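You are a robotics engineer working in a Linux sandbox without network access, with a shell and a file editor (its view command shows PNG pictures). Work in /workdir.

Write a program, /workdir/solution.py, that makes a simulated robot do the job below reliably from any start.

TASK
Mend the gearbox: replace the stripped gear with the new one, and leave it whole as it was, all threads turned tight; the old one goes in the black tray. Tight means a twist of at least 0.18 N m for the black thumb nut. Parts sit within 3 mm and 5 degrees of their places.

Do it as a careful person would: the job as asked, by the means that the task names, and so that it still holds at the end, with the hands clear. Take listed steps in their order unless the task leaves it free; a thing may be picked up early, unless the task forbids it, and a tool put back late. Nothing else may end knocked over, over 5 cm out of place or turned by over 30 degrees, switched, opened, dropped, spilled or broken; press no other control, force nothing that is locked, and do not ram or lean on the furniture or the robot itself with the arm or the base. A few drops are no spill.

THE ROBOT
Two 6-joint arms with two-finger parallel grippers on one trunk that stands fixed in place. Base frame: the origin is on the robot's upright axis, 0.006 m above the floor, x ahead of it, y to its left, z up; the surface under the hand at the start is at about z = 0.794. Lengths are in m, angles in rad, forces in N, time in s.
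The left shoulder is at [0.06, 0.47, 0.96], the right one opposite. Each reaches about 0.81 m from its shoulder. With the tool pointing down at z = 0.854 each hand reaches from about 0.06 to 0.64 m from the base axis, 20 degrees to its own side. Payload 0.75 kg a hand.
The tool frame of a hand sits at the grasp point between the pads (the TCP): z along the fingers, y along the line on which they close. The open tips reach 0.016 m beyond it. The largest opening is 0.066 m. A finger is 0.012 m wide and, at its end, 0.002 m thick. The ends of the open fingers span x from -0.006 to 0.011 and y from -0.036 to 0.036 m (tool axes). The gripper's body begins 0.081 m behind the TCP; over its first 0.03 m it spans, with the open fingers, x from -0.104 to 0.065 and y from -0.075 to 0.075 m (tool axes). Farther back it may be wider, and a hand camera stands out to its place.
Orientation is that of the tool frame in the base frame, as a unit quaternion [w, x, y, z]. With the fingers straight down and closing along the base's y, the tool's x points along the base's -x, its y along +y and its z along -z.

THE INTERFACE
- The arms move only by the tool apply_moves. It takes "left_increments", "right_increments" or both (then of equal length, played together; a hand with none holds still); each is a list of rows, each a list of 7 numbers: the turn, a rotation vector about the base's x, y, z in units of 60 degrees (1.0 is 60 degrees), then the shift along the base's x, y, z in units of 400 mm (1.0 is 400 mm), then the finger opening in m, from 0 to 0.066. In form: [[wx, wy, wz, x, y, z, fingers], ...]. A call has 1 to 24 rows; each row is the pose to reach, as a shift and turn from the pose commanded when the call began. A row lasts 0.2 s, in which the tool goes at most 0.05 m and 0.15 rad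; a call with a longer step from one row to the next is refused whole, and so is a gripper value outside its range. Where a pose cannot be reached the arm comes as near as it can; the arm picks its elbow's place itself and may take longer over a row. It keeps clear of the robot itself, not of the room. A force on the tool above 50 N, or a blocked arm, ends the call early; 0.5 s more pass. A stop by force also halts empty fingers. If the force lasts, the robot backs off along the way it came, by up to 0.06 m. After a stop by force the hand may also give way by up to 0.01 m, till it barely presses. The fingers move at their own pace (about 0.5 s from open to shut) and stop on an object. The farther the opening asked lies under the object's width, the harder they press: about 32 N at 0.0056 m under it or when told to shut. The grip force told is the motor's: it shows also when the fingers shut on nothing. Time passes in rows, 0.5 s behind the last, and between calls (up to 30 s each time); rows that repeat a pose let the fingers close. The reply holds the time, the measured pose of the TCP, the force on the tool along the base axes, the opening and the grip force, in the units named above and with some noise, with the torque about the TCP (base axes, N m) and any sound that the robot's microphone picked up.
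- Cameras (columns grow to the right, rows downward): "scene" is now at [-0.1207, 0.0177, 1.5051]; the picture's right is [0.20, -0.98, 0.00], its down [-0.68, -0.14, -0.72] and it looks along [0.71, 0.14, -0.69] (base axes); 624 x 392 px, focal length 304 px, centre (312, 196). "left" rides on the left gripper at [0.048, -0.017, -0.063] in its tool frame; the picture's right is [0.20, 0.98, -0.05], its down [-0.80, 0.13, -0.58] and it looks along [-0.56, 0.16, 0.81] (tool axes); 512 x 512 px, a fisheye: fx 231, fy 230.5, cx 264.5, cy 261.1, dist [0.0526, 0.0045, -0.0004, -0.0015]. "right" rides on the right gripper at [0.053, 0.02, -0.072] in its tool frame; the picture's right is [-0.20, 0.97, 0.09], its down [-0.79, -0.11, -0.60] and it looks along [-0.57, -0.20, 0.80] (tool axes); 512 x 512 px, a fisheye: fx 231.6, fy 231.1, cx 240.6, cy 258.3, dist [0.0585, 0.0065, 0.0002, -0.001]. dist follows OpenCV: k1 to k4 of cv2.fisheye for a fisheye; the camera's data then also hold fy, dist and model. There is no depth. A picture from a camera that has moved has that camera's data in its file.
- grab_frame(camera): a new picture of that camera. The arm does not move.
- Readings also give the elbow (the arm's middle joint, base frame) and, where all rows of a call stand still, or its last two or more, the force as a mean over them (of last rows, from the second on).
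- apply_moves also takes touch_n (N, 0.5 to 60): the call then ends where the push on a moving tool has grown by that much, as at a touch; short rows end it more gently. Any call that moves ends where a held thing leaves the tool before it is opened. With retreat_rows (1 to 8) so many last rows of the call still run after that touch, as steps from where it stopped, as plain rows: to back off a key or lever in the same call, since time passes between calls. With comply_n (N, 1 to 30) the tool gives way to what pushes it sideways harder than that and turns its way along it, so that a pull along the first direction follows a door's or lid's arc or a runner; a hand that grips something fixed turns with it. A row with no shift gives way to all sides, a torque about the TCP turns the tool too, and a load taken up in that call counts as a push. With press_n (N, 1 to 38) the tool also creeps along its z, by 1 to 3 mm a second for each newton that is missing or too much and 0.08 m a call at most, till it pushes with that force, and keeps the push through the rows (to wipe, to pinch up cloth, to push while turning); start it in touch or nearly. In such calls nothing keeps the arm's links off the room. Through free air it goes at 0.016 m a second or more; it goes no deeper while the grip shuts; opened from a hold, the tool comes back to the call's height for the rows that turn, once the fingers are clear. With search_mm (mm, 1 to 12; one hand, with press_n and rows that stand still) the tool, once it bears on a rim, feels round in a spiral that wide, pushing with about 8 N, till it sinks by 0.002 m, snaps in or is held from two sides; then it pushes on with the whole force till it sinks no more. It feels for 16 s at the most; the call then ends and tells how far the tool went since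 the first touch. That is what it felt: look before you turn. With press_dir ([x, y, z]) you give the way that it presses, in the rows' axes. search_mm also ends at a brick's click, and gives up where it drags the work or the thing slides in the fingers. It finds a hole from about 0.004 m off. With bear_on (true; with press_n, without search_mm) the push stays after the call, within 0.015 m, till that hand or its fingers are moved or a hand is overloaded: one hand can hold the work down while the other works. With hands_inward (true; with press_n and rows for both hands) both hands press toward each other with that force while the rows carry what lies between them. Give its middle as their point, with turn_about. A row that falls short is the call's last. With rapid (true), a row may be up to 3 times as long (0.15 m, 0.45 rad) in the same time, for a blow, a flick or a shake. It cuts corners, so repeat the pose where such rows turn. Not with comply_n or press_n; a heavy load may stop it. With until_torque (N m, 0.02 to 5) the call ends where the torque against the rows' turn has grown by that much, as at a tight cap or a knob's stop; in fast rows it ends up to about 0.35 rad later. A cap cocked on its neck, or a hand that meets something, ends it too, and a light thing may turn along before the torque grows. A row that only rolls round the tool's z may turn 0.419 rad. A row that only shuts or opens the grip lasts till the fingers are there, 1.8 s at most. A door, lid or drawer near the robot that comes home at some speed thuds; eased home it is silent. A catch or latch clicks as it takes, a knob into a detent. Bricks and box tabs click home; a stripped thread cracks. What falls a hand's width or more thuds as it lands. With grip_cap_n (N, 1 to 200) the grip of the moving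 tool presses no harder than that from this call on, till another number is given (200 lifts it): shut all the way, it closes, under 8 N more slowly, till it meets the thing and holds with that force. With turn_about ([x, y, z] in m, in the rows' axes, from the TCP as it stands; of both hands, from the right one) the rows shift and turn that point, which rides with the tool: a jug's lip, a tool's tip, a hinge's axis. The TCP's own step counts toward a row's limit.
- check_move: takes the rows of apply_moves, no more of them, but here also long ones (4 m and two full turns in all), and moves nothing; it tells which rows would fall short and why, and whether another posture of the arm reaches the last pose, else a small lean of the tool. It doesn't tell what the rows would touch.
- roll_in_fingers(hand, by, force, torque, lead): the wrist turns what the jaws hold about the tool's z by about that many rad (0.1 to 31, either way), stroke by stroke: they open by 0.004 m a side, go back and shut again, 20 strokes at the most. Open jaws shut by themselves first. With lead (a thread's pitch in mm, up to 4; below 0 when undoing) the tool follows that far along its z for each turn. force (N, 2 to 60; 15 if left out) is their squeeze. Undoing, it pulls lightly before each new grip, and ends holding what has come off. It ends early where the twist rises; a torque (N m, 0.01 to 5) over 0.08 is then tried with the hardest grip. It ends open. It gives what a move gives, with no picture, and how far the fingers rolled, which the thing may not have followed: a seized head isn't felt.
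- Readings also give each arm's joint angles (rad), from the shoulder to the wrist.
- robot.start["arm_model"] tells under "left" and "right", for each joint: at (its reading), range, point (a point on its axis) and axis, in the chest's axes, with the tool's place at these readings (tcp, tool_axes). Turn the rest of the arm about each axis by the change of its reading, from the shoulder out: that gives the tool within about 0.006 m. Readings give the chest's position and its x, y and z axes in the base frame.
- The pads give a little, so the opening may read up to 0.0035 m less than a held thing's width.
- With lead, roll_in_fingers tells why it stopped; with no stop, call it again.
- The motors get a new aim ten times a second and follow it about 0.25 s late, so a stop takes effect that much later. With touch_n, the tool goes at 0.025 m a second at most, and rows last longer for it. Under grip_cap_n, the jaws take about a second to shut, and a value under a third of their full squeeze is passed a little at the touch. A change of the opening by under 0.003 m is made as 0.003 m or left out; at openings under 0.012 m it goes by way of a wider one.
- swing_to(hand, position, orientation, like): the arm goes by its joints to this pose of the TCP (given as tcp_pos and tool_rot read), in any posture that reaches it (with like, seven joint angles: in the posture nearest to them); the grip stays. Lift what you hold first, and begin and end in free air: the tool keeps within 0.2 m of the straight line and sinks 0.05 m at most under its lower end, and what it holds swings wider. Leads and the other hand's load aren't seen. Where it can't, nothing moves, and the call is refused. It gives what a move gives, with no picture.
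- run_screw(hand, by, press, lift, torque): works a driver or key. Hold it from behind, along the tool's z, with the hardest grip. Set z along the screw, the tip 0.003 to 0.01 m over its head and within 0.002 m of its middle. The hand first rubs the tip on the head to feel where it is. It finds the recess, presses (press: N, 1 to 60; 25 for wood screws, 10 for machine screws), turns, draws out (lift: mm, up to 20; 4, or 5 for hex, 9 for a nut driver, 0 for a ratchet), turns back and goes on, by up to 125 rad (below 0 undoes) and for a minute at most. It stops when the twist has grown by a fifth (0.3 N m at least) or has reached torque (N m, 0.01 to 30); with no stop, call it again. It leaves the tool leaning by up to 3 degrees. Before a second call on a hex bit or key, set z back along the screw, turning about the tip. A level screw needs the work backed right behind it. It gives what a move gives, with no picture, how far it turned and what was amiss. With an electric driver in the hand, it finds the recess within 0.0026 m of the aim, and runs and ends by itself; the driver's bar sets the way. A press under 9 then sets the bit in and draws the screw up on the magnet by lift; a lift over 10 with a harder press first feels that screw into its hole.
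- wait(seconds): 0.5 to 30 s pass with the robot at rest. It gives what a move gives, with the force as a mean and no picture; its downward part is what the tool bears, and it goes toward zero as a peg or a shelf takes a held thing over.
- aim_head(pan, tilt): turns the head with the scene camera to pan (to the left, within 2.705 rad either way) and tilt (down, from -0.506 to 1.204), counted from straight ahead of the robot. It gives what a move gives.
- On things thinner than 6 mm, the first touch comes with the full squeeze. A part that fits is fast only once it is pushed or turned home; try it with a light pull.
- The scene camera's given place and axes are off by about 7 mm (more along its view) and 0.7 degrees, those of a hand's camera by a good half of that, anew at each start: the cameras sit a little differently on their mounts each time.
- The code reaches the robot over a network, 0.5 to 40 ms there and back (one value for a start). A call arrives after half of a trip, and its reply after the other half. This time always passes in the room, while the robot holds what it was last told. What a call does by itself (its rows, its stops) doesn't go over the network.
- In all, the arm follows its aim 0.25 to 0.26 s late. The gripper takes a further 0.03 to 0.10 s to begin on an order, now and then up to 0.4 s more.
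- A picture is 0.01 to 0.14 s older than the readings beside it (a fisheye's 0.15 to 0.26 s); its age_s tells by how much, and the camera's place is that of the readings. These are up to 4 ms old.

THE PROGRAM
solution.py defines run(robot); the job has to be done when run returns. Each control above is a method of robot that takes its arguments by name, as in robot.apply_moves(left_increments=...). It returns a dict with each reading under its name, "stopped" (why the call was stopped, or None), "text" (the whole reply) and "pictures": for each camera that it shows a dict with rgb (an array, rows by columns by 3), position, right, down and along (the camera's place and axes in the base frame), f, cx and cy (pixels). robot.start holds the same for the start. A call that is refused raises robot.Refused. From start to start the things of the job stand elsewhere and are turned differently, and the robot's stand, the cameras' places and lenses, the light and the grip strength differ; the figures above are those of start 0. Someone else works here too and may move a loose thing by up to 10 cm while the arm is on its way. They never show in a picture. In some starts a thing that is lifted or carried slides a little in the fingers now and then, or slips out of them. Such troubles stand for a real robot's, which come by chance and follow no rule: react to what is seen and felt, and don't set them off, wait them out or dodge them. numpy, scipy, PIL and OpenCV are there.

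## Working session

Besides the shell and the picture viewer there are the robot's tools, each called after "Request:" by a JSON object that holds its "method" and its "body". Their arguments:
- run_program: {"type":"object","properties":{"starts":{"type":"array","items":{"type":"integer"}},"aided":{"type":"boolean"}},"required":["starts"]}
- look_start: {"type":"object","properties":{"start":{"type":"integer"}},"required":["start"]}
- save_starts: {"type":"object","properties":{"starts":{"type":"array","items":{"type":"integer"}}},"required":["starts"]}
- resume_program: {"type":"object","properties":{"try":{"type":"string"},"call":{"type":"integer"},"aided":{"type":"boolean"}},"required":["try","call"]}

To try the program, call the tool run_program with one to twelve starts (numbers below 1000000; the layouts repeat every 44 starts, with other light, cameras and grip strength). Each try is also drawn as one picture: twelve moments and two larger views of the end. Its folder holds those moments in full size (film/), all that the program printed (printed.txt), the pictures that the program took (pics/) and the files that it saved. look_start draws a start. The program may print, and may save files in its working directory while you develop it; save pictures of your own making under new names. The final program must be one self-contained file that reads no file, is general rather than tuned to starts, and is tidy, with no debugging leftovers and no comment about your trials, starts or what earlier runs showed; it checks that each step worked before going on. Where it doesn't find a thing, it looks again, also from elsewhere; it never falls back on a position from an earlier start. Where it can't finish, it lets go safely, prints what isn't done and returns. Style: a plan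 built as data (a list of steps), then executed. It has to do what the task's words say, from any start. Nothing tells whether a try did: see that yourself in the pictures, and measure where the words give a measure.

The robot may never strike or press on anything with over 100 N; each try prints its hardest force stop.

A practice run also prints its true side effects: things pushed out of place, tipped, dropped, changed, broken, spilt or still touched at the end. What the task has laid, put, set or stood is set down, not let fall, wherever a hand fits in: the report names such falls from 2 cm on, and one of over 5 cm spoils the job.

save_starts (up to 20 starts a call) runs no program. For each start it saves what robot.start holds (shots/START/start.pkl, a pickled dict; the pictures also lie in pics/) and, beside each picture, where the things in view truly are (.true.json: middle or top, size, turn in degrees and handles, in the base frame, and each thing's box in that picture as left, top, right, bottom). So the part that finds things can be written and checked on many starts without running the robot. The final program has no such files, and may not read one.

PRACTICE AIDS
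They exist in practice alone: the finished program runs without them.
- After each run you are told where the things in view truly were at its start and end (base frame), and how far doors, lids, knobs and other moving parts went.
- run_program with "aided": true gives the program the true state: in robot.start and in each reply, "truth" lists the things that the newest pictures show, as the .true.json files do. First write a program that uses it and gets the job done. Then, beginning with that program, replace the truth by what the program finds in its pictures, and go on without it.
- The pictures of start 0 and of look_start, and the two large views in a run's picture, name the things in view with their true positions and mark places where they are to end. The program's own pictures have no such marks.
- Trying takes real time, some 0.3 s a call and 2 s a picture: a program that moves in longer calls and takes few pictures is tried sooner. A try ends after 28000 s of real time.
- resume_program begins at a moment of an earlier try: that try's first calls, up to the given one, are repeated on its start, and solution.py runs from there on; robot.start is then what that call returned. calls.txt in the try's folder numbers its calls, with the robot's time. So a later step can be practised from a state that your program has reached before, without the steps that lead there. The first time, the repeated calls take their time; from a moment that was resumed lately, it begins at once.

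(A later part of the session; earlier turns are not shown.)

Request:
{"method": "run_program", "body": {"starts": [1], "aided": true}}

```text
start 1: the program ran to its end; ended at 19 s after 18 calls; force stops 0; side effects: none; picture: runs/004_start1/film.png
truly, at the start (base frame, m): gearbox middle [0.405, 0.046, 0.828], turned -90.0 degrees; blue gear middle [0.411, 0.086, 0.821], turned -90.0 degrees; new gear middle [0.331, 0.193, 0.811], turned -148.0 degrees; orange pusher rod middle [0.396, -0.011, 0.84], turned -90.0 degrees; red gearbox cover middle [0.405, 0.046, 0.849], turned -90.0 degrees; black thumb nut middle [0.385, 0.113, 0.86], turned 62.0 degrees; black thumb nut middle [0.426, -0.016, 0.86], turned -86.0 degrees; stripped gear middle [0.412, 0.057, 0.829], turned -90.0 degrees; black tray top [0.343, -0.149, 0.801], turned -81.0 degrees; white spares tray middle [0.35, 0.213, 0.802], turned -71.0 degrees; black tray middle [0.343, -0.149, 0.809], turned -81.0 degrees; gearbox leaflet middle [0.359, 0.504, 0.93], turned -87.0 degrees; charge current dial middle [0.668, 0.203, 0.832], turned to 183.4 degrees (shut 0.0, open 250.0); yellow pack main plug middle [0.61, 0.363, 0.805], turned 75.0 degrees; balance charger middle [0.687, 0.203, 0.814], turned -89.0 degrees
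truly, at the end (base frame, m): gearbox middle [0.405, 0.046, 0.828], turned -90.0 degrees; blue gear middle [0.411, 0.086, 0.821], turned -90.0 degrees; new gear middle [0.331, 0.193, 0.811], turned -148.0 degrees; green gear middle [0.412, 0.028, 0.836], turned -90.0 degrees; orange pusher rod middle [0.396, -0.011, 0.84], turned -90.0 degrees; red gearbox cover middle [0.405, 0.046, 0.849], turned -90.0 degrees; black thumb nut middle [0.385, 0.113, 0.86], turned 62.0 degrees; black thumb nut middle [0.426, -0.016, 0.86], turned -86.0 degrees; stripped gear middle [0.412, 0.057, 0.829], turned -90.0 degrees; black tray top [0.343, -0.149, 0.801], turned -81.0 degrees; black tray middle [0.343, -0.149, 0.809], turned -81.0 degrees; gearbox leaflet middle [0.359, 0.504, 0.93], turned -87.0 degrees; white spares tray middle [0.35, 0.213, 0.802], turned -71.0 degrees; dart magazine middle [0.667, -0.096, 0.812], turned -91.0 degrees; marker pen middle [0.518, 0.54, 0.81], turned -74.0 degrees; charge lead connector middle [0.722, 0.079, 0.805], turned -35.0 degrees
truly, parts that move: charge current dial turns from 0 (shut) to 250 (open) degrees: 183.4 at the start, 183.4 to 183.4 on the way, 183.4 at the end; upper feed lip turns from 0 (shut) to 10 (open) degrees: -0 at the start, -0 to -0 on the way, -0 at the end
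, -0.707, -0.005]
right_contact_force: [1.7, 1.9, 1.9]
right_mean force: [-3.99, -5.84, -0.72]
right_moment: [-0.14, 0.05, -0.02]
right_opening: 0.0657
right_grip_force: 0.1
right_joint angles: [0.995, 0.909, 0.0, 0.541, 0.016, 1.71, -0.574]
right_elbow: [0.209, -0.241, 1.097]
right joints allow a turn about the tool's z of: [3.491, -2.443]
chest position: [0.0001, -0.0, 0.9599]
chest axes: [[1.0, 0.0, 0.0], [0.0, 1.0, 0.0], [0.0, 0.0, 1.0]]
head pan, tilt: [-0.044, 0.96] [] dict_keys(['stopped', 'text', 't', 'left_tcp_pos', 'left_tool_rot', 'left_contact_force', 'left_mean force', 'left_moment', 'left_opening', 'left_grip_force', 'left_joint angles', 'left_elbow', 'right_tcp_pos', 'right_tool_rot', 'right_contact_force', 'right_mean force', 'right_moment', 'right_opening', 'right_grip_force', 'right_joint angles', 'right_elbow', "right joints allow a turn about the tool's z of", 'chest position', 'chest axes', 'head pan, tilt', 'truth', 'pictures'])
taken dict_keys(['stopped', 'text', 'taken', 'truth', 'pictures'])
right [0.36, 0.046, 0.86] t: 19.2
left_tcp_pos: [0.2195, 0.4517, 1.0059]
left_tool_rot: [0.249, 0.001, 0.969, -0.005]
left_contact_force: [3.4, -0.5, 2.5]
left_mean force: [2.8, 0.24, 3.27]
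left_moment: [0.02, 0.18, 0.03]
left_opening: 0.066
left_grip_force: 0.2
left_joint angles: [0.255, -1.065, 0.0, 2.557, -0.122, 1.162, 0.272]
left_elbow: [-0.1659, 0.5289, 1.1569]
right_tcp_pos: [0.3269, 0.0061, 0.8903]
right_tool_rot: [0.244, -0.007, 0.97, -0.002]
right_contact_force: [0.2, 0.4, -0.6]
right_mean force: [0.82, 1.35, 0.24]
right_moment: [0.13, 0.02, 0.05]
right_opening: 0.0657
right_grip_force: 0.0
right_joint angles: [1.223, 0.627, 0.0, 1.29, -0.524, 1.105, 1.422]
right_elbow: [0.1363, -0.259, 1.1681]
right joints allow a turn about the tool's z of: [1.571, -4.363]
chest position: [0.0001, -0.0, 0.9599]
chest axes: [[1.0, 0.0, 0.0], [0.0, 1.0, 0.0], [0.0, 0.0, 1.0]]
head pan, tilt: [-0.044, 0.96] [] dict_keys(['stopped', 'text', 't', 'left_tcp_pos', 'left_tool_rot', 'left_contact_force', 'left_mean force', 'left_moment', 'left_opening', 'left_grip_force', 'left_joint angles', 'left_elbow', 'right_tcp_pos', 'right_tool_rot', 'right_contact_force', 'right_mean force', 'right_moment', 'right_opening', 'right_grip_force', 'right_joint angles', 'right_elbow', "right joints allow a turn about the tool's z of", 'chest position', 'chest axes', 'head pan, tilt', 'truth', 'pictures'])
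taken dict_keys(['stopped', 'text', 'taken', 'truth', 'pictures'])
```

```bash
cd /workdir && ls -R runs/004_start1 | head -60; cat runs/004_start1/calls.txt | cut -c1-200; head -c 600 runs/004_start1/printed.txt; grep -E "^(left|right) \[|_tcp_pos|stopped|tool_rot" runs/004_start1/printed.txt | cut -c1-150 | grep -v dict_keys
```

```text
runs/004_start1:
calls.txt
film
film.png
log.pkl
pics
printed.txt
solution.py

runs/004_start1/film:
00_0s.png
01_0s.png
02_5s.png
03_5s.png
04_5s.png
05_10s.png
06_10s.png
07_15s.png
08_15s.png
09_15s.png
10_19s.png
11_19s.png

runs/004_start1/pics:
000_left.json
000_left.png
000_right.json
000_right.png
000_scene.json
000_scene.png
003_left.json
003_left.png
004_scene.json
004_scene.png
006_right.json
006_right.png
008_right.json
008_right.png
010_right.json
010_right.png
013_right.json
013_right.png
015_right.json
015_right.png
018_right.json
018_right.png
020_right.json
020_right.png
1 2.3 s apply_moves
2 4.7 s apply_moves
3 4.7 s grab_frame
4 4.7 s grab_frame
5 6.4 s apply_moves
6 6.4 s grab_frame
7 7.8 s apply_moves
8 7.8 s grab_frame
9 9.1 s apply_moves
10 9.1 s grab_frame
11 10.4 s apply_moves
12 10.4 s grab_frame
13 11.8 s apply_moves
14 11.8 s grab_frame
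15 15.5 s apply_moves
16 15.5 s grab_frame
17 19.2 s apply_moves
18 19.2 s grab_frame
['Refused', 'start']
[{'name': 'gearbox', 'centre': [0.405, 0.046, 0.828], 'size': [0.187, 0.087, 0.062], 'yaw': -90.0, 'tilt': 0, 'foot_top_z': [0.797, 0.859]}, {'name': 'blue gear', 'centre': [0.411, 0.086, 0.821], 'size': [0.04, 0.04, 0.019], 'yaw': -90.0, 'tilt': 0, 'foot_top_z': [0.812, 0.831]}, {'name': 'new gear', 'centre': [0.331, 0.193, 0.811], 'size': [0.04, 0.04, 0.019], 'yaw': -148.0, 'tilt': 0, 'foot_top_z': [0.801, 0.82]}, {'name': 'orange pusher rod', 'centre': [0.396, -0.011, 0.84], 'size': [0.097, 0.01, 0.011], 'yaw': -90.0, 'tilt': 0, 'foot_top_z': [0.834, 0.845]}, {'name': 'left [0.2, 0.3, 1.1] t: 2.3
left_tcp_pos: [0.2026, 0.2974, 1.1029]
left_tool_rot: [0.001, 0.001, 1.0, -0.003]
right_tcp_pos: [0.2777, -0.0836, 1.0679]
right_tool_rot: [-0.004, -0.001, 1.0, -0.006]
left [0.22, 0.45, 1.0] t: 4.7
left_tcp_pos: [0.2195, 0.4517, 1.0058]
left_tool_rot: [0.247, 0.001, 0.969, -0.006]
right_tcp_pos: [0.2777, -0.0836, 1.0679]
right_tool_rot: [-0.004, -0.001, 1.0, -0.006]
right [0.39, 0.046, 0.95] t: 6.4
left_tcp_pos: [0.2195, 0.4517, 1.006]
left_tool_rot: [0.249, 0.001, 0.969, -0.005]
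right_tcp_pos: [0.3556, 0.009, 0.9828]
right_tool_rot: [-0.001, -0.001, 1.0, -0.001]
right [0.4, 0.046, 0.9] t: 7.8
left_tcp_pos: [0.2195, 0.4517, 1.006]
left_tool_rot: [0.249, 0.001, 0.969, -0.005]
right_tcp_pos: [0.3659, 0.0068, 0.912]
right_tool_rot: [-0.01, -0.001, 1.0, -0.016]
right [0.37, 0.046, 0.9] t: 9.1
left_tcp_pos: [0.2195, 0.4517, 1.006]
left_tool_rot: [0.249, 0.001, 0.969, -0.005]
right_tcp_pos: [0.3376, 0.0061, 0.9151]
right_tool_rot: [-0.01, -0.001, 1.0, -0.016]
right [0.37, 0.046, 0.9] t: 10.4
left_tcp_pos: [0.2195, 0.4517, 1.006]
left_tool_rot: [0.249, 0.001, 0.969, -0.005]
right_tcp_pos: [0.3372, 0.0064, 0.9151]
right_tool_rot: [-0.009, -0.001, 1.0, -0.016]
right [0.37, 0.046, 0.9] t: 11.8
left_tcp_pos: [0.2195, 0.4517, 1.006]
left_tool_rot: [0.249, 0.001, 0.969, -0.005]
right_tcp_pos: [0.3373, 0.0063, 0.9151]
right_tool_rot: [-0.009, -0.001, 1.0, -0.016]
right [0.4, 0.046, 0.9] t: 15.5
left_tcp_pos: [0.2195, 0.4517, 1.006]
left_tool_rot: [0.249, 0.001, 0.969, -0.005]
right_tcp_pos: [0.3662, 0.0078, 0.9334]
right_tool_rot: [0.011, 0.707, -0.707, -0.005]
right [0.36, 0.046, 0.86] t: 19.2
left_tcp_pos: [0.2195, 0.4517, 1.0059]
left_tool_rot: [0.249, 0.001, 0.969, -0.005]
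right_tcp_pos: [0.3269, 0.0061, 0.8903]
right_tool_rot: [0.244, -0.007, 0.97, -0.002]
```

```bash
cd /workdir && grep -A28 "^right \[0.39" runs/004_start1/printed.txt | cut -c1-400; python3 -c "
from PIL import Image
import glob
fs=sorted(glob.glob('runs/004_start1/pics/*.png'))[3:]
fs=[f for f in fs if 'scene' not in f]
W=Image.new('RGB',(512*4,512*2))
for i,f in enumerate(fs[:8]):
    W.paste(Image.open(f).rotate(180),(512*(i%4),512*(i//4)))
W.save('dev/m.png')
"
```

```text
right [0.39, 0.046, 0.95] t: 6.4
left_tcp_pos: [0.2195, 0.4517, 1.006]
left_tool_rot: [0.249, 0.001, 0.969, -0.005]
left_contact_force: [3.1, 0.8, 3.7]
left_moment: [0.04, 0.21, 0.0]
left_opening: 0.066
left_grip_force: 0.1
left_joint angles: [0.255, -1.065, 0.0, 2.557, -0.122, 1.162, 0.272]
left_elbow: [-0.166, 0.529, 1.158]
right_tcp_pos: [0.3556, 0.009, 0.9828]
right_tool_rot: [-0.001, -0.001, 1.0, -0.001]
right_contact_force: [-2.5, -3.7, 0.6]
right_moment: [0.11, -0.07, -0.02]
right_opening: 0.066
right_grip_force: 0.1
right_joint angles: [1.018, 0.976, 0.0, 0.243, 0.002, 1.927, 1.016]
right_elbow: [0.208, -0.2298, 1.079]
right hand out of reach, approached as far as the arm can: row 6 (row 6: the arm is stretched; short by 0.029 m and 0.0 rad)
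right joints allow a turn about the tool's z of: [1.92, -4.014]
chest position: [0.0001, -0.0, 0.9599]
chest axes: [[1.0, 0.0, 0.0], [0.0, 1.0, 0.0], [0.0, 0.0, 1.0]]
head pan, tilt: [-0.044, 0.96] [] dict_keys(['stopped', 'text', 't', 'left_tcp_pos', 'left_tool_rot', 'left_contact_force', 'left_moment', 'left_opening', 'left_grip_force', 'left_joint angles', 'left_elbow', 'right_tcp_pos', 'right_tool_rot', 'right_contact_force', 'right_moment', 'right_opening', 'right_grip_force', 'right_joint angles', 'right_elbow', 'right hand out of reach, approached as far
taken dict_keys(['stopped', 'text', 'taken', 'truth', 'pictures'])
right [0.4, 0.046, 0.9] t: 7.8
left_tcp_pos: [0.2195, 0.4517, 1.006]
left_tool_rot: [0.249, 0.001, 0.969, -0.005]
left_contact_force: [2.3, 1.1, 3.5]
left_mean force: [2.58, 0.17, 2.89]
left_moment: [0.02, 0.2, 0.01]
```

View /workdir/dev/m.png

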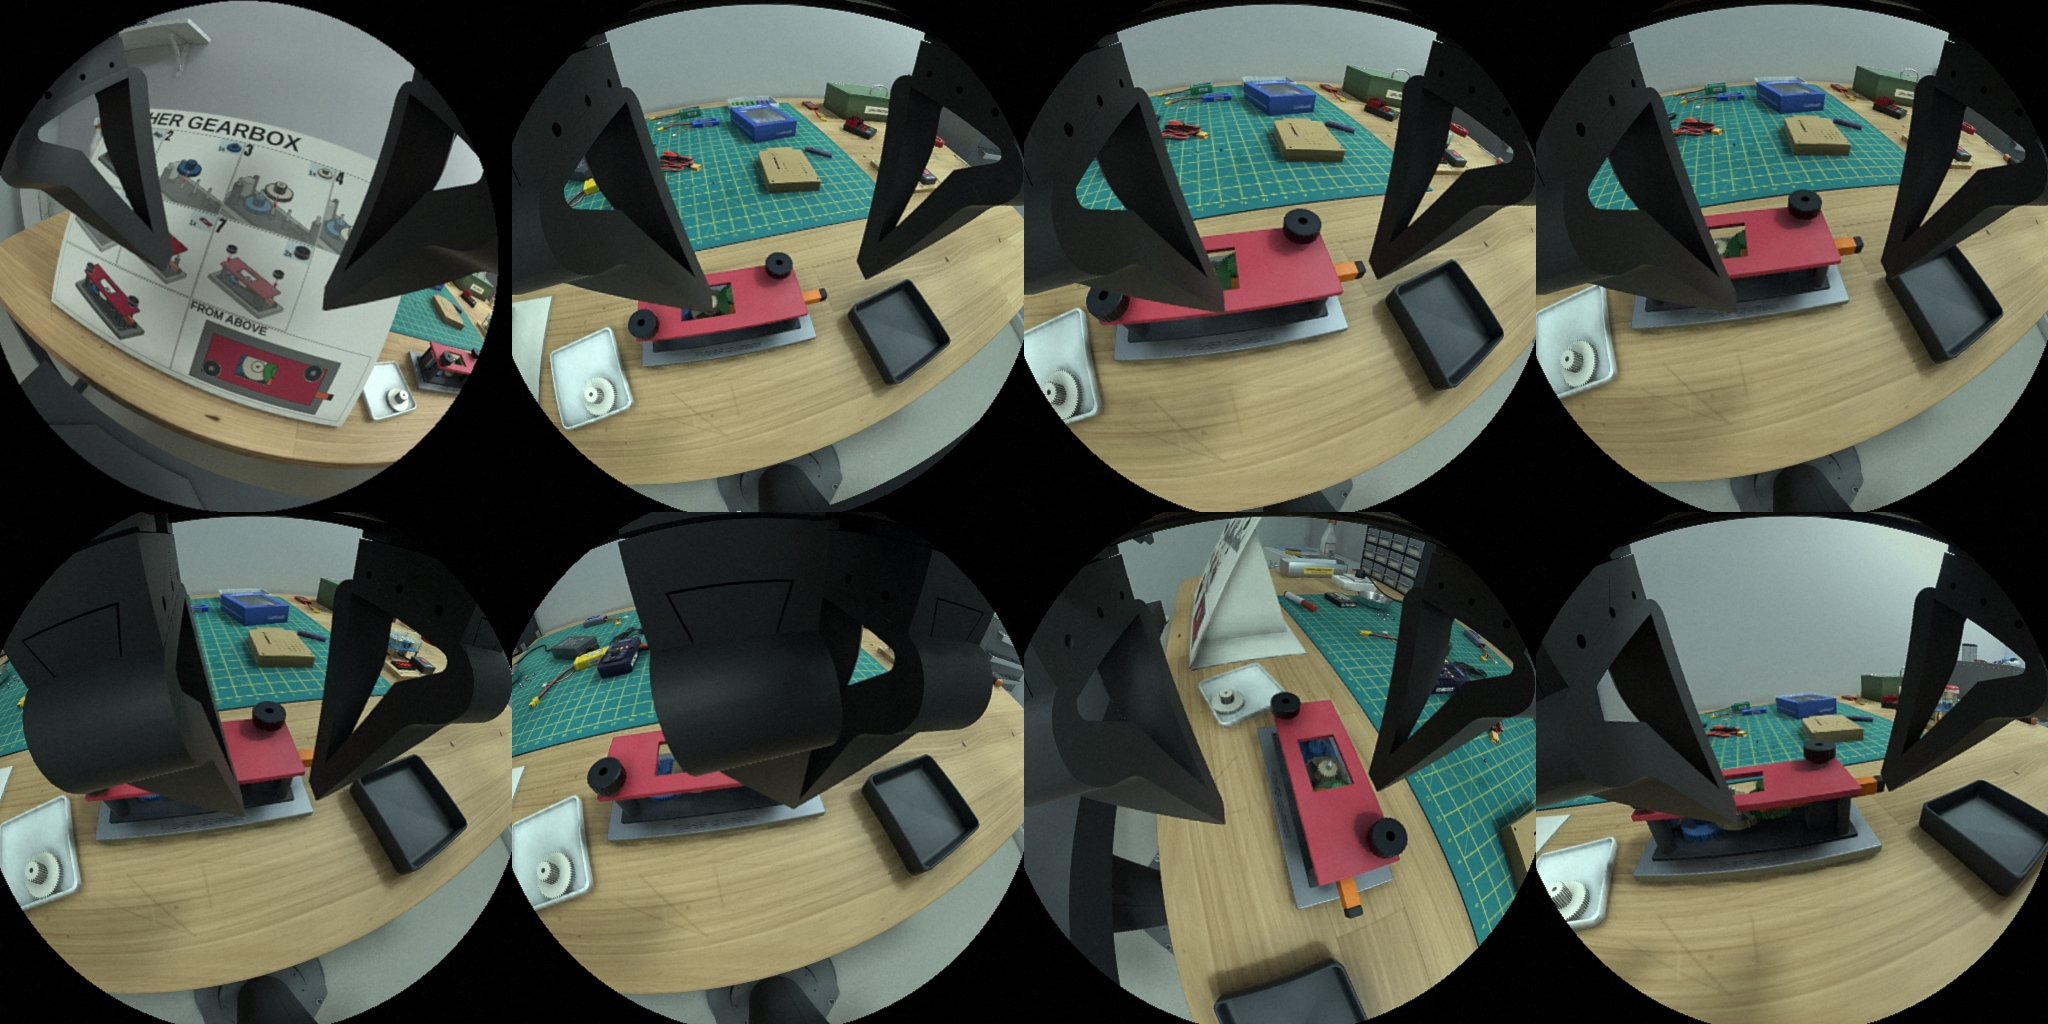

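```bash
cd /workdir && cat > dev/reach.py <<'E'
import json,pickle,glob,numpy as np
for s in range(44):
    T={}
    for c in ['scene','left','right']:
        for t in json.load(open(f'shots/{s}/pics/000_{c}.true.json'))['things']:
            if 'centre' in t: T[t['name']]=t
    g=T['gearbox']; k=g['size'][0]/0.18
    a=np.radians(g['yaw']);R=np.array([[np.cos(a),-np.sin(a)],[np.sin(a),np.cos(a)]])
    o=f"{s:2d} k{k:.2f} yaw{g['yaw']:5.0f} z{g['foot_top_z'][0]}"
    P={n:np.array(g['centre'][:2])+R@np.array(p)*k/1000 for n,p in dict(nA=(-64,-19),nB=(60,19),cov=(0,0),rod=(55,-9.5),grn=(18,6),old=(-10,6)).items()}
    P['new']=np.array(T['new gear']['centre'][:2]);P['bin']=np.array(T['black tray']['centre'][:2])
    for n,p in P.items():
        o+=f" {n} {np.hypot(p[0]-.06,p[1]-.47)*1000:.0f}/{np.hypot(p[0]-.06,p[1]+.47)*1000:.0f}"
    print(o)
E
python3 dev/reach.py; python3 -c "
from PIL import Image
im=Image.open('runs/004_start1/pics/003_left.png').rotate(180).crop((40,100,420,440)).resize((1140,1020),Image.LANCZOS).save('dev/m.png')"
```

```text
 0 k0.99 yaw -105 z0.794 nA 514/733 nB 607/632 cov 559/679 rod 580/625 grn 573/665 old 560/691 new 716/547 bin 417/826
 1 k1.04 yaw  -90 z0.797 nA 483/667 nB 608/582 cov 547/621 rod 586/568 grn 565/609 old 543/633 new 388/716 bin 681/428
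 2 k0.95 yaw  -82 z0.799 nA 474/574 nB 597/501 cov 537/534 rod 584/487 grn 555/524 old 531/545 new 396/759 bin 685/525
 3 k0.96 yaw  -62 z0.81 nA 473/746 nB 596/724 cov 536/732 rod 582/701 grn 554/729 old 530/741 new 727/583 bin 461/903
 4 k0.95 yaw  -78 z0.795 nA 454/604 nB 577/538 cov 517/567 rod 564/522 grn 535/558 old 510/578 new 407/794 bin 697/538
 5 k1.05 yaw -107 z0.799 nA 503/814 nB 583/703 cov 541/756 rod 554/698 grn 554/740 old 544/768 new 502/891 bin 700/660
 6 k1.08 yaw -102 z0.804 nA 401/811 nB 497/693 cov 447/749 rod 468/689 grn 462/732 old 448/761 new 379/901 bin 627/545
 7 k0.92 yaw  -75 z0.803 nA 496/708 nB 612/663 cov 556/682 rod 596/644 grn 573/676 old 551/692 new 528/898 bin 767/570
 8 k0.95 yaw  -81 z0.804 nA 553/507 nB 676/448 cov 616/473 rod 664/430 grn 634/465 old 609/484 new 458/693 bin 778/482
 9 k0.94 yaw -118 z0.797 nA 429/710 nB 506/593 cov 466/649 rod 480/598 grn 478/632 old 467/659 new 345/826 bin 584/489
10 k0.92 yaw -148 z0.798 nA 616/634 nB 642/514 cov 626/572 rod 615/527 grn 630/555 old 632/580 new 479/778 bin 831/407
11 k0.97 yaw  -99 z0.796 nA 482/711 nB 585/617 cov 533/661 rod 561/609 grn 549/648 old 532/672 new 713/496 bin 339/810
12 k1.07 yaw  -49 z0.79 nA 496/689 nB 632/700 cov 566/690 rod 624/670 grn 586/693 old 556/699 new 721/571 bin 381/843
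13 k0.96 yaw  -50 z0.799 nA 629/494 nB 741/520 cov 686/503 rod 740/492 grn 702/507 old 676/509 new 845/396 bin 558/717
14 k1.07 yaw -109 z0.793 nA 516/620 nB 629/502 cov 573/558 rod 603/498 grn 590/541 old 571/570 new 411/740 bin 735/448
15 k1.06 yaw  -69 z0.8 nA 460/614 nB 597/564 cov 530/584 rod 585/542 grn 550/578 old 522/596 new 366/759 bin 713/411
16 k1.08 yaw  -67 z0.796 nA 448/706 nB 587/665 cov 520/681 rod 572/641 grn 540/676 old 512/692 new 348/831 bin 669/506
17 k0.94 yaw -116 z0.804 nA 422/780 nB 488/665 cov 452/720 rod 461/668 grn 463/703 old 455/730 new 430/885 bin 583/570
18 k1.06 yaw  -98 z0.799 nA 508/630 nB 631/532 cov 570/577 rod 608/521 grn 589/563 old 567/589 new 423/729 bin 744/465
19 k0.96 yaw  -83 z0.796 nA 460/636 nB 582/564 cov 522/596 rod 565/549 grn 540/586 old 517/607 new 386/764 bin 683/440
20 k1.02 yaw -122 z0.805 nA 559/645 nB 641/522 cov 598/581 rod 613/524 grn 611/563 old 600/592 new 492/768 bin 802/454
21 k0.97 yaw -106 z0.791 nA 444/700 nB 542/591 cov 492/643 rod 517/589 grn 507/627 old 492/654 new 692/545 bin 397/829
22 k0.93 yaw  -83 z0.797 nA 508/677 nB 623/617 cov 567/643 rod 605/600 grn 584/635 old 563/654 new 731/519 bin 383/809
23 k1.00 yaw  -84 z0.809 nA 495/636 nB 621/566 cov 560/597 rod 603/550 grn 578/588 old 554/609 new 400/746 bin 729/496
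24 k0.96 yaw  -74 z0.801 nA 524/631 nB 647/590 cov 588/606 rod 633/569 grn 606/601 old 581/617 new 485/742 bin 765/441
25 k1.02 yaw  -64 z0.808 nA 410/675 nB 542/632 cov 478/650 rod 530/610 grn 497/644 old 469/661 new 690/533 bin 342/807
26 k1.03 yaw  -82 z0.795 nA 484/650 nB 614/582 cov 550/612 rod 595/564 grn 569/602 old 545/624 new 380/882 bin 715/644
27 k0.93 yaw  -48 z0.799 nA 496/629 nB 610/637 cov 555/629 rod 606/611 grn 571/631 old 545/637 new 453/784 bin 721/496
28 k1.01 yaw  -79 z0.799 nA 487/619 nB 617/556 cov 554/584 rod 601/538 grn 573/575 old 547/595 new 718/440 bin 455/755
29 k0.97 yaw  -84 z0.79 nA 444/730 nB 560/657 cov 503/690 rod 540/643 grn 520/680 old 499/702 new 667/593 bin 385/839
30 k1.00 yaw  -74 z0.798 nA 553/621 nB 682/584 cov 620/598 rod 667/561 grn 639/593 old 613/609 new 780/447 bin 473/737
31 k1.06 yaw  -95 z0.793 nA 499/560 nB 631/459 cov 567/505 rod 612/449 grn 586/491 old 561/518 new 437/709 bin 765/517
32 k1.04 yaw -117 z0.794 nA 507/648 nB 602/524 cov 553/583 rod 574/525 grn 568/565 old 554/594 new 725/453 bin 472/838
33 k1.02 yaw  -52 z0.808 nA 434/780 nB 566/773 cov 502/773 rod 553/747 grn 521/773 old 494/782 new 401/921 bin 619/637
34 k1.07 yaw -106 z0.801 nA 564/572 nB 685/465 cov 625/515 rod 660/456 grn 643/499 old 623/527 new 538/694 bin 823/413
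35 k1.04 yaw -117 z0.793 nA 493/621 nB 594/494 cov 543/555 rod 567/497 grn 558/536 old 543/565 new 413/697 bin 698/411
36 k1.01 yaw  -74 z0.808 nA 454/641 nB 584/583 cov 521/608 rod 570/564 grn 540/600 old 514/619 new 391/846 bin 715/404
37 k0.95 yaw -111 z0.795 nA 492/649 nB 587/540 cov 539/592 rod 562/539 grn 553/576 old 539/603 new 375/812 bin 732/502
38 k1.08 yaw -105 z0.801 nA 433/708 nB 543/588 cov 487/645 rod 516/585 grn 504/628 old 486/657 new 718/476 bin 391/814
39 k1.05 yaw  -89 z0.792 nA 478/605 nB 611/516 cov 546/556 rod 592/503 grn 566/544 old 540/569 new 385/751 bin 732/431
40 k1.04 yaw -120 z0.799 nA 559/688 nB 639/566 cov 597/625 rod 609/566 grn 609/607 old 600/636 new 526/852 bin 752/515
41 k0.94 yaw  -91 z0.796 nA 571/587 nB 687/519 cov 630/549 rod 669/504 grn 648/540 old 626/560 new 435/705 bin 748/397
42 k0.95 yaw  -57 z0.797 nA 432/698 nB 554/678 cov 495/685 rod 545/655 grn 513/682 old 487/694 new 422/854 bin 689/669
43 k1.06 yaw  -36 z0.802 nA 456/691 nB 582/724 cov 520/705 rod 579/694 grn 539/710 old 509/711 new 374/863 bin 696/519
```

View /workdir/dev/m.png

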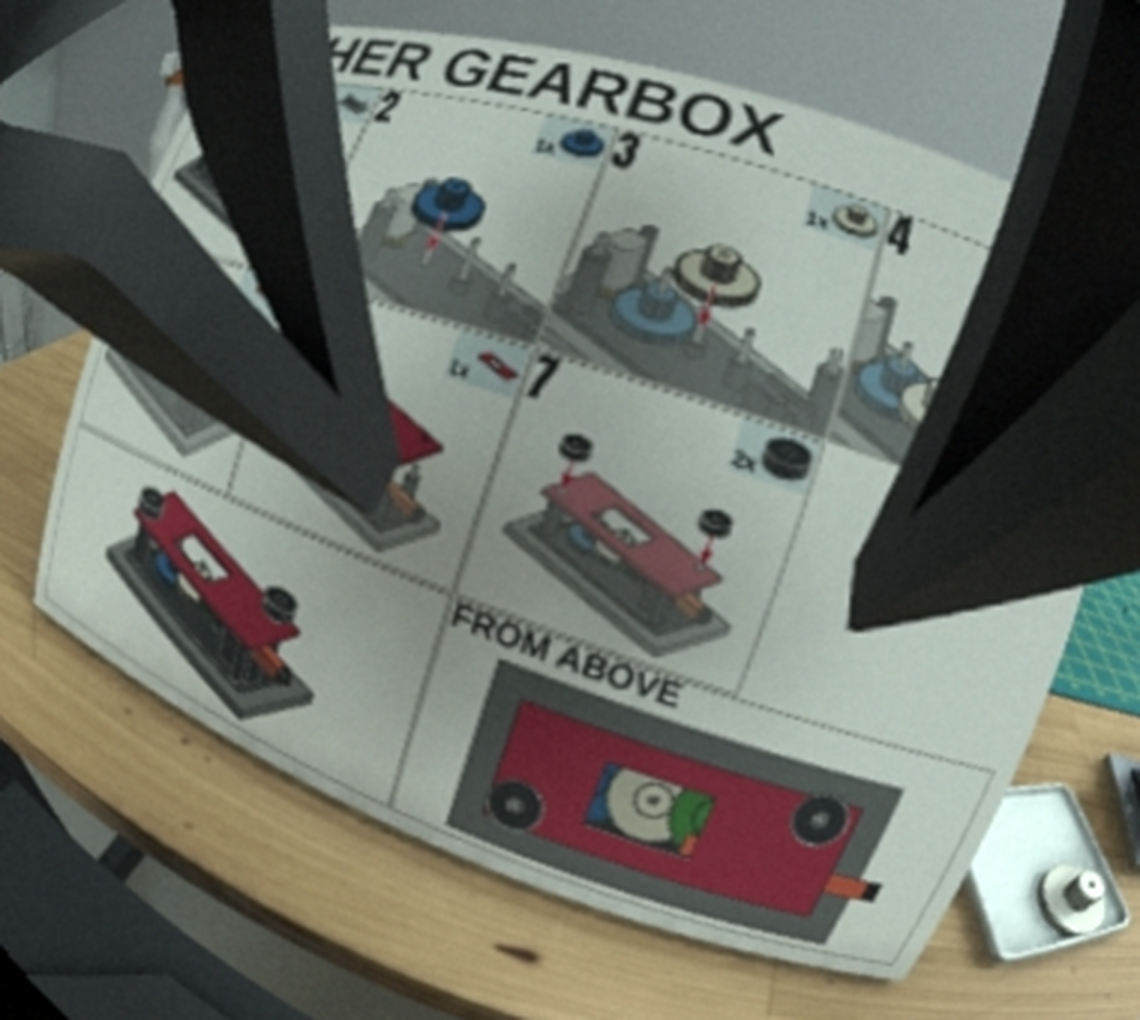

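```bash
cd /workdir && cat > solution.py <<'E'
import numpy as np, pickle, time
from scipy.spatial.transform import Rotation as Rot
def q2R(q): return Rot.from_quat([q[1],q[2],q[3],q[0]]).as_matrix()
DOWN=np.diag([-1.,1,-1])
def Rz(a): return Rot.from_rotvec([0,0,a]).as_matrix()
def Ry(a): return Rot.from_rotvec([0,a,0]).as_matrix()
def run(robot):
    S={h:[np.array(robot.start[h+'_tcp_pos']),q2R(robot.start[h+'_tool_rot']),0.066] for h in('left','right')}
    log=[];pics=[]
    def go(h,p,R,g=None,hold=0):
        p0,R0,g0=S[h]; g=g0 if g is None else g
        d=np.array(p)-p0; w=Rot.from_matrix(R@R0.T).as_rotvec()
        n=int(max(np.linalg.norm(d)/0.03,np.linalg.norm(w)/0.12))+1
        rows=[[*(w*k/n/np.radians(60)),*(d*k/n/0.4),g] for k in list(range(1,n+1))+[n]*hold]
        r=robot.apply_moves(**{h+'_increments':[[float(x) for x in q] for q in rows]})
        S[h]=[np.array(p),R,g]
        if 'out of reach' in r['text']: print('OOR',p)
        log.append((h,np.array(p),R,g,r))
        return r
    def pic(c):
        r=robot.grab_frame(camera=c); pics.append((c,log[-1][-1],r))
    go('right',[0.25,-0.25,1.05],DOWN)
    p=np.array([0.38,0.11,0.92])
    go('left',p,DOWN)
    for i in range(3): go('left',p,DOWN)
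    for ax in range(3):
        for k in [2,4,6,8,10,12,14,12,10,8,6,4,2,0,-2,-4,-6,-8,-10,-8,-6,-4,-2,0]:
            go('left',p+np.eye(3)[ax]*k/1000,DOWN)
    for g in [0.066,0.05,0.04,0.03,0.02,0.012,0.0,0.066]:
        go('left',[0.33,0.21,0.86],DOWN,g,2);pic('left')
        go('right',[0.33,-0.27,0.86],DOWN,g,2);pic('right')
    go('left',[0.33,0.21,0.93],DOWN)
    for yaw in [0,-0.8,-1.57,-2.4,-3.14,-1.57,0,0.8,1.57]:
        go('left',[0.39,0.08,0.91],Rz(yaw)@DOWN,None,2);pic('left')
    go('left',[0.39,0.08,0.91],DOWN)
    for q in [[0.39,0.08,0.96],[0.36,0.14,1.0],[0.40,0.14,0.91],[0.41,0.04,0.91],[0.37,0.03,0.91],[0.39,0.08,0.91]]:
        go('left',q,Rz(-1.57)@DOWN,None,2);pic('left')
    pickle.dump((log,pics,robot.start['arm_model']),open('log.pkl','wb'))
E
```

```text
(no output)
```

Request:
{"method": "run_program", "body": {"starts": [1], "aided": true}}

```text
start 1: the program ran to its end; ended at 119 s after 141 calls; force stops 0; side effects: none; picture: runs/005_start1/film.png
truly, at the start (base frame, m): gearbox middle [0.405, 0.046, 0.828], turned -90.0 degrees; blue gear middle [0.411, 0.086, 0.821], turned -90.0 degrees; new gear middle [0.331, 0.193, 0.811], turned -148.0 degrees; orange pusher rod middle [0.396, -0.011, 0.84], turned -90.0 degrees; red gearbox cover middle [0.405, 0.046, 0.849], turned -90.0 degrees; black thumb nut middle [0.385, 0.113, 0.86], turned 62.0 degrees; black thumb nut middle [0.426, -0.016, 0.86], turned -86.0 degrees; stripped gear middle [0.412, 0.057, 0.829], turned -90.0 degrees; black tray top [0.343, -0.149, 0.801], turned -81.0 degrees; white spares tray middle [0.35, 0.213, 0.802], turned -71.0 degrees; black tray middle [0.343, -0.149, 0.809], turned -81.0 degrees; gearbox leaflet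 middle [0.359, 0.504, 0.93], turned -87.0 degrees; charge current dial middle [0.668, 0.203, 0.832], turned to 183.4 degrees (shut 0.0, open 250.0); yellow pack main plug middle [0.61, 0.363, 0.805], turned 75.0 degrees; balance charger middle [0.687, 0.203, 0.814], turned -89.0 degrees
truly, at the end (base frame, m): gearbox middle [0.405, 0.046, 0.828], turned -90.0 degrees; new gear middle [0.331, 0.193, 0.811], turned -148.0 degrees; green gear middle [0.412, 0.028, 0.836], turned -90.0 degrees; orange pusher rod middle [0.396, -0.011, 0.84], turned -90.0 degrees; red gearbox cover middle [0.405, 0.046, 0.849], turned -90.0 degrees; black thumb nut middle [0.385, 0.113, 0.86], turned 62.0 degrees; black thumb nut middle [0.426, -0.016, 0.86], turned -86.0 degrees; stripped gear middle [0.412, 0.057, 0.829], turned -90.0 degrees; black tray top [0.343, -0.149, 0.801], turned -81.0 degrees; black tray middle [0.343, -0.149, 0.809], turned -81.0 degrees; white spares tray middle [0.35, 0.213, 0.802], turned -71.0 degrees; rev button middle [0.623, -0.41, 0.828], slid to -0.0 (shut 0.0, open 0.002); balance charger middle [0.687, 0.203, 0.814], turned -89.0 degrees; black banana plug middle [0.704, 0.165, 0.813], turned 1.0 degrees; dart magazine middle [0.667, -0.096, 0.812], turned -91.0 degrees; charge lead connector middle [0.722, 0.079, 0.805], turned -35.0 degrees
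truly, parts that move: charge current dial turns from 0 (shut) to 250 (open) degrees: 183.4 at the start, 183.4 to 183.4 on the way, 183.4 at the end; left flywheel turns from 0 (shut) to 360 (open) degrees: 0 at the start, 0 to 0 on the way, 0 at the end; rev button slides from 0 (shut) to 2 (open) mm: -0 at the start, -0 to -0 on the way, -0 at the end; right flywheel turns from 0 (shut) to 360 (open) degrees: 0 at the start, 0 to 0 on the way, 0 at the end; charger start button slides from 0 (shut) to 2 (open) mm: -0 at the start, -0 to -0 on the way, -0 at the end
```

```bash
cd /workdir && python3 -c "import matplotlib" ; cat > dev/kin.py <<'E'
import numpy as np
from scipy.spatial.transform import Rotation as Rot
def q2R(q): return Rot.from_quat([q[1],q[2],q[3],q[0]]).as_matrix()
J6=[0,1,3,4,5,6]
def fk(m,q,chest=np.array([0,0,0.96])):
    R=np.eye(3);t=chest.copy();ax=[];pt=[]
    for a,i in zip(q,J6):
        u=np.array(m['axis'][i]);u/=np.linalg.norm(u);c=np.array(m['point'][i])
        ax.append(R@u);pt.append(R@c+t)
        Q=Rot.from_rotvec(u*(a-m['at'][i])).as_matrix()
        t=t+R@(c-Q@c);R=R@Q
    p=R@np.array(m['tcp'])+t;ax=np.array(ax)
    return p,R@np.array(m['tool_axes']).T,np.vstack([np.cross(ax,p-np.array(pt)).T,ax.T])
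def ik(m,p,R,q):
    q=np.array(q,float)
    for _ in range(20):
        p0,R0,J=fk(m,q)
        q+=np.linalg.solve(J,np.r_[p-p0,Rot.from_matrix(R@R0.T).as_rotvec()])
    return q
E
cat > /tmp/b.py <<'E'
import sys;sys.path.insert(0,'dev')
from kin import *
import pickle
np.set_printoptions(precision=1,suppress=True,linewidth=200)
log,pics,M=pickle.load(open('runs/005_start1/log.pkl','rb'))
for i,(h,p,R,g,r) in enumerate(log):
    if h!='left':continue
    if 78<i<92 or 29<i<53:continue
    q=np.array(r[h+'_joint angles'])[J6];qc=ik(M[h],p,R,q)
    print(i,p*1000,(np.array(r[h+'_tcp_pos'])-p)*1000,np.round((q-qc)*1000),r[h+'_contact_force'])
E
python3 /tmp/b.py; cat runs/005_start1/printed.txt
```

```text
1 [380. 110. 920.] [-5.2  3.8  1.7] [  2. -19.  25.   2.  -0.   2.] [-4.5, 5.2, 0.0]
2 [380. 110. 920.] [-4.7  3.4  1.3] [  2. -17.  23.   2.  -1.   2.] [-4.6, 6.0, 0.1]
3 [380. 110. 920.] [-4.7  3.4  1.3] [  2. -17.  23.   2.  -1.   2.] [-5.3, 4.3, -0.6]
4 [380. 110. 920.] [-4.7  3.4  1.3] [  2. -17.  23.   2.  -1.   2.] [-5.0, 4.7, 0.7]
5 [382. 110. 920.] [-4.   3.1  1.4] [ -0. -17.  24.   2.  -4.   1.] [-4.8, 4.4, 0.8]
6 [384. 110. 920.] [-4.   2.7  1.4] [  2. -17.  25.   2.  -7.   1.] [-4.0, 4.5, -1.1]
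7 [386. 110. 920.] [-4.3  2.6  0.7] [  3. -19.  29.   2. -11.   2.] [-4.8, 5.7, -0.5]
8 [388. 110. 920.] [-4.4  1.5  0.6] [  2. -17.  26.   2. -14.   3.] [-5.3, 4.9, -0.9]
9 [390. 110. 920.] [-4.1  1.7  0.4] [  2. -18.  27.   2. -16.   3.] [-4.2, 5.4, -2.3]
10 [392. 110. 920.] [-3.6  1.4  0.8] [  3. -15.  23.   2. -12.   2.] [-5.2, 6.1, -1.6]
11 [394. 110. 920.] [-2.7  1.5  1.1] [  1. -13.  18.   2.  -9.   2.] [-4.7, 5.0, -1.8]
12 [392. 110. 920.] [-0.5  1.5  0.9] [-2. -8.  9.  2. -5. -1.] [-0.8, 1.2, 0.7]
13 [390. 110. 920.] [0.3 1.1 0.4] [-3. -4.  3.  2. -2. -4.] [1.3, -2.0, 1.8]
14 [388. 110. 920.] [ 0.   1.1 -1.9] [-3.  1.  4.  2. -1. -5.] [2.4, -2.7, 2.2]
15 [386. 110. 920.] [ 0.3  1.4 -4.1] [-4.  6.  3.  2. -3. -5.] [2.8, -2.7, 1.5]
16 [384. 110. 920.] [-0.7  2.  -7.4] [-2. 11.  8.  2. -2. -4.] [4.3, -4.2, 0.0]
17 [382. 110. 920.] [-0.7  2.7 -9.7] [-3. 15.  7.  2. -1. -6.] [3.8, -5.4, 0.4]
18 [380. 110. 920.] [  0.    2.8 -10.9] [-4. 20.  4.  2. -0. -7.] [4.7, -5.2, -0.7]
19 [378. 110. 920.] [ -0.7   2.6 -13. ] [-4. 24.  6.  2. -0. -5.] [5.2, -6.0, -0.3]
20 [376. 110. 920.] [ -1.    3.  -12.6] [-4. 23.  7.  2.  1. -6.] [6.0, -6.3, -0.7]
21 [374. 110. 920.] [ -1.1   2.7 -12.7] [-4. 24.  5.  2.  2. -5.] [6.1, -6.3, -0.2]
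22 [372. 110. 920.] [ -1.1   2.9 -12. ] [-4. 24.  4.  2.  4. -6.] [5.7, -6.8, -0.1]
23 [370. 110. 920.] [ -0.4   3.  -12.7] [-5. 24.  4.  2.  0. -7.] [5.7, -7.1, -0.3]
24 [372. 110. 920.] [ -2.5   3.  -12.7] [-2. 20. 11.  2. -2. -3.] [3.6, -3.0, -2.7]
25 [374. 110. 920.] [ -4.3   3.  -12.6] [ 1. 15. 19.  2. -5.  0.] [-1.1, 0.5, -2.3]
26 [376. 110. 920.] [ -3.7   2.7 -10.6] [ 2. 11. 19.  2. -6.  1.] [-2.0, 1.6, -2.5]
27 [378. 110. 920.] [-3.6  2.3 -8.6] [ 1.  6. 20.  2. -9.  2.] [-3.0, 3.1, -2.2]
28 [380. 110. 920.] [-2.8  1.8 -5.5] [ 1.  2. 16.  2. -8.  2.] [-3.9, 3.7, -1.3]
29 [380. 112. 920.] [-1.5  0.8 -5.7] [-0.  7.  8.  2. -5.  1.] [1.4, -1.7, -0.2]
53 [380. 110. 922.] [-1.4  1.  -8.8] [ 1. 15.  8.  2. -6. -0.] [1.7, -2.2, -1.1]
54 [380. 110. 924.] [ -1.5   1.1 -10.8] [  1.  17.  12.   2. -10.  -0.] [2.2, -2.4, -1.9]
55 [380. 110. 926.] [ -2.4   2.1 -12.8] [  1.  18.  16.   2. -10.  -0.] [0.5, -1.8, -2.8]
56 [380. 110. 928.] [ -3.2   3.  -14.7] [ 1. 20. 20.  2. -9. -0.] [-1.0, 0.5, -2.0]
57 [380. 110. 930.] [ -3.    2.8 -15.7] [  1.  22.  19.   2. -10.  -0.] [-0.5, 0.9, -3.2]
58 [380. 110. 932.] [ -3.3   3.1 -16.3] [  1.  23.  19.   2. -10.  -0.] [-0.8, 0.2, -2.3]
59 [380. 110. 934.] [ -3.1   2.9 -17.3] [  1.  25.  20.   2. -10.  -0.] [-0.4, 0.7, -4.6]
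60 [380. 110. 932.] [ -3.    2.8 -14.9] [ 1. 23. 14.  2. -3. -0.] [1.3, -0.1, -3.0]
61 [380. 110. 930.] [ -2.7   2.5 -12.9] [ 1. 22. 10.  2. -1. -0.] [2.0, -2.6, -0.4]
62 [380. 110. 928.] [ -1.9   1.2 -10.8] [ 1. 20.  6.  2. -0. -0.] [3.8, -4.6, -0.9]
63 [380. 110. 926.] [-1.4  0.7 -8.8] [ 1. 18.  2.  2.  2. -0.] [4.5, -5.3, 0.4]
64 [380. 110. 924.] [-1.6  1.1 -8.7] [ 1. 17.  5.  2.  0. -0.] [3.1, -4.3, 1.1]
65 [380. 110. 922.] [-1.5  1.7 -8.3] [-1. 13.  6.  2. -1. -0.] [4.5, -4.9, 0.2]
66 [380. 110. 920.] [-1.2  1.4 -6.7] [-1. 11.  2.  2.  2. -0.] [4.2, -5.0, 1.0]
67 [380. 110. 918.] [-1.3  1.2 -6.1] [-1.  9.  5.  2.  0. -0.] [3.0, -4.4, 1.3]
68 [380. 110. 916.] [-1.3  1.5 -5.8] [-1.  7.  8.  2. -1. -0.] [4.2, -4.9, 1.0]
69 [380. 110. 914.] [-1.6  1.8 -5.1] [-1.  5.  9.  2. -0. -0.] [4.2, -5.1, 0.7]
70 [380. 110. 912.] [-1.2  1.4 -3.3] [-1.  3.  6.  2.  1. -0.] [3.3, -3.4, 1.3]
71 [380. 110. 910.] [-1.1  1.2 -2.4] [-1.  1.  5.  2. -0. -0.] [2.6, -2.4, 1.4]
72 [380. 110. 912.] [-1.1  1.2 -4.4] [-1.  3.  9.  2. -7. -0.] [2.4, -3.1, 0.7]
73 [380. 110. 914.] [-1.3  1.5 -6.4] [-1.  5. 12.  2. -9. -0.] [1.8, -0.4, -0.7]
74 [380. 110. 916.] [-2.2  2.2 -8.6] [ -1.   7.  16.   2. -10.  -0.] [-0.2, 0.6, -2.1]
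75 [380. 110. 918.] [ -2.9   3.2 -10.3] [-1.  9. 20.  2. -9. -0.] [-1.1, 2.5, -2.9]
76 [380. 110. 920.] [-2.2  2.5 -9.9] [-1. 11. 13.  2. -7. -0.] [-2.1, 2.0, -1.9]
77 [330. 210. 860.] [-5.5  1.3 -4.4] [6. 6. 7. 1. 7. 6.] [4.1, -4.5, -0.9]
93 [330. 210. 930.] [-4.2  2.9 -9. ] [ 1. 12. 17.  1. -3.  0.] [0.1, 0.1, -3.9]
94 [390.  80. 910.] [-3.3  3.5  1.2] [ -2. -23.  36.   1. -19.  -2.] [-5.3, 7.4, -1.2]
95 [390.  80. 910.] [-2.   1.9  0.3] [-5. -9. 15. 14. -5. -7.] [-2.0, 1.7, 0.8]
96 [390.  80. 910.] [-2.   2.3  0.6] [-7.  2. -4. 17. 20. -3.] [-5.5, 7.5, -1.5]
97 [390.  80. 910.] [-0.9  2.3  0.2] [ -7.  16. -30.  11.  45.  -2.] [-5.5, 7.0, -1.4]
98 [390.  80. 910.] [-0.5  3.1  0.1] [ -3.  16. -30.  -2.  48.   3.] [-4.0, 5.8, -1.2]
99 [390.  80. 910.] [-2.   1.2 -5.1] [ -5.  17. -11.  17.  21. -17.] [2.7, -2.6, 0.9]
100 [390.  80. 910.] [ -1.3   2.9 -12.6] [ -3.  17.  15.   2. -10.  -9.] [3.1, -2.9, -1.2]
101 [390.  80. 910.] [ -2.1   4.4 -12.3] [  2.  17.  13. -13.   1.   6.] [0.0, 0.0, -2.3]
102 [390.  80. 910.] [-0.8  2.8 -5.9] [  5.  17. -10. -20.  22.   7.] [-4.6, 5.2, -2.4]
103 [390.  80. 910.] [ -1.9   2.8 -13.5] [  0.  17.  17.  -4. -14.   5.] [2.9, -6.3, -0.8]
104 [390.  80. 960.] [ -2.1   1.6 -20.5] [-5. 43. -3. 16. 14. -1.] [-0.3, 0.2, -2.9]
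105 [ 360.  140. 1000.] [ 0.6 -0.1 -9.4] [ -7.  35. -22.  16.  27.  -4.] [6.2, -6.2, 1.5]
106 [400. 140. 910.] [-1.3  1.7  4.5] [-7. -5. -6. 15. 21. -8.] [0.8, -1.6, 1.8]
107 [410.  40. 910.] [-0.6  2.5  0.1] [-8.  2. -5. 16. 16. -6.] [-7.6, 8.9, -2.2]
108 [370.  30. 910.] [ -2.    3.2 -18.2] [ -6.  40. -12.  16.  22.  -6.] [6.0, -8.4, -1.2]
109 [390.  80. 910.] [ -2.8   0.4 -15.8] [ -3.  44. -22.  16.  27.  -1.] [5.3, -6.4, -0.5]Traceback (most recent call last):
  File "<string>", line 1, in <module>
    import matplotlib
ModuleNotFoundError: No module named 'matplotlib'
```

```bash
cd /workdir && cat > dev/mont.py <<'E'
import sys,glob
from PIL import Image,ImageDraw
def mont(ims,cols=3,out='dev/m.png',labels=None):
    ims=[Image.fromarray(i) if not isinstance(i,Image.Image) else i for i in ims]
    w,h=ims[0].size;rows=(len(ims)+cols-1)//cols
    W=Image.new('RGB',(w*cols,h*rows))
    for i,m in enumerate(ims):
        W.paste(m,(w*(i%cols),h*(i//cols)))
        if labels: ImageDraw.Draw(W).text((w*(i%cols)+2,h*(i//cols)+2),str(labels[i]),fill=(255,255,0))
    W.save('/workdir/'+out)
E
python3 -c "
import sys;sys.path.insert(0,'dev')
from mont import *
import pickle,numpy as np
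log,pics,M=pickle.load(open('runs/005_start1/log.pkl','rb'))
print(len(pics))
g=lambda i:(255*(pics[i][2]['pictures'][pics[i][0]]['rgb'][::-1,::-1]/255)**0.7).astype('uint8')
I=[0,8,12,16,18,20]
mont([g(i) for i in I],3,labels=I)
"
```

```text
31
```

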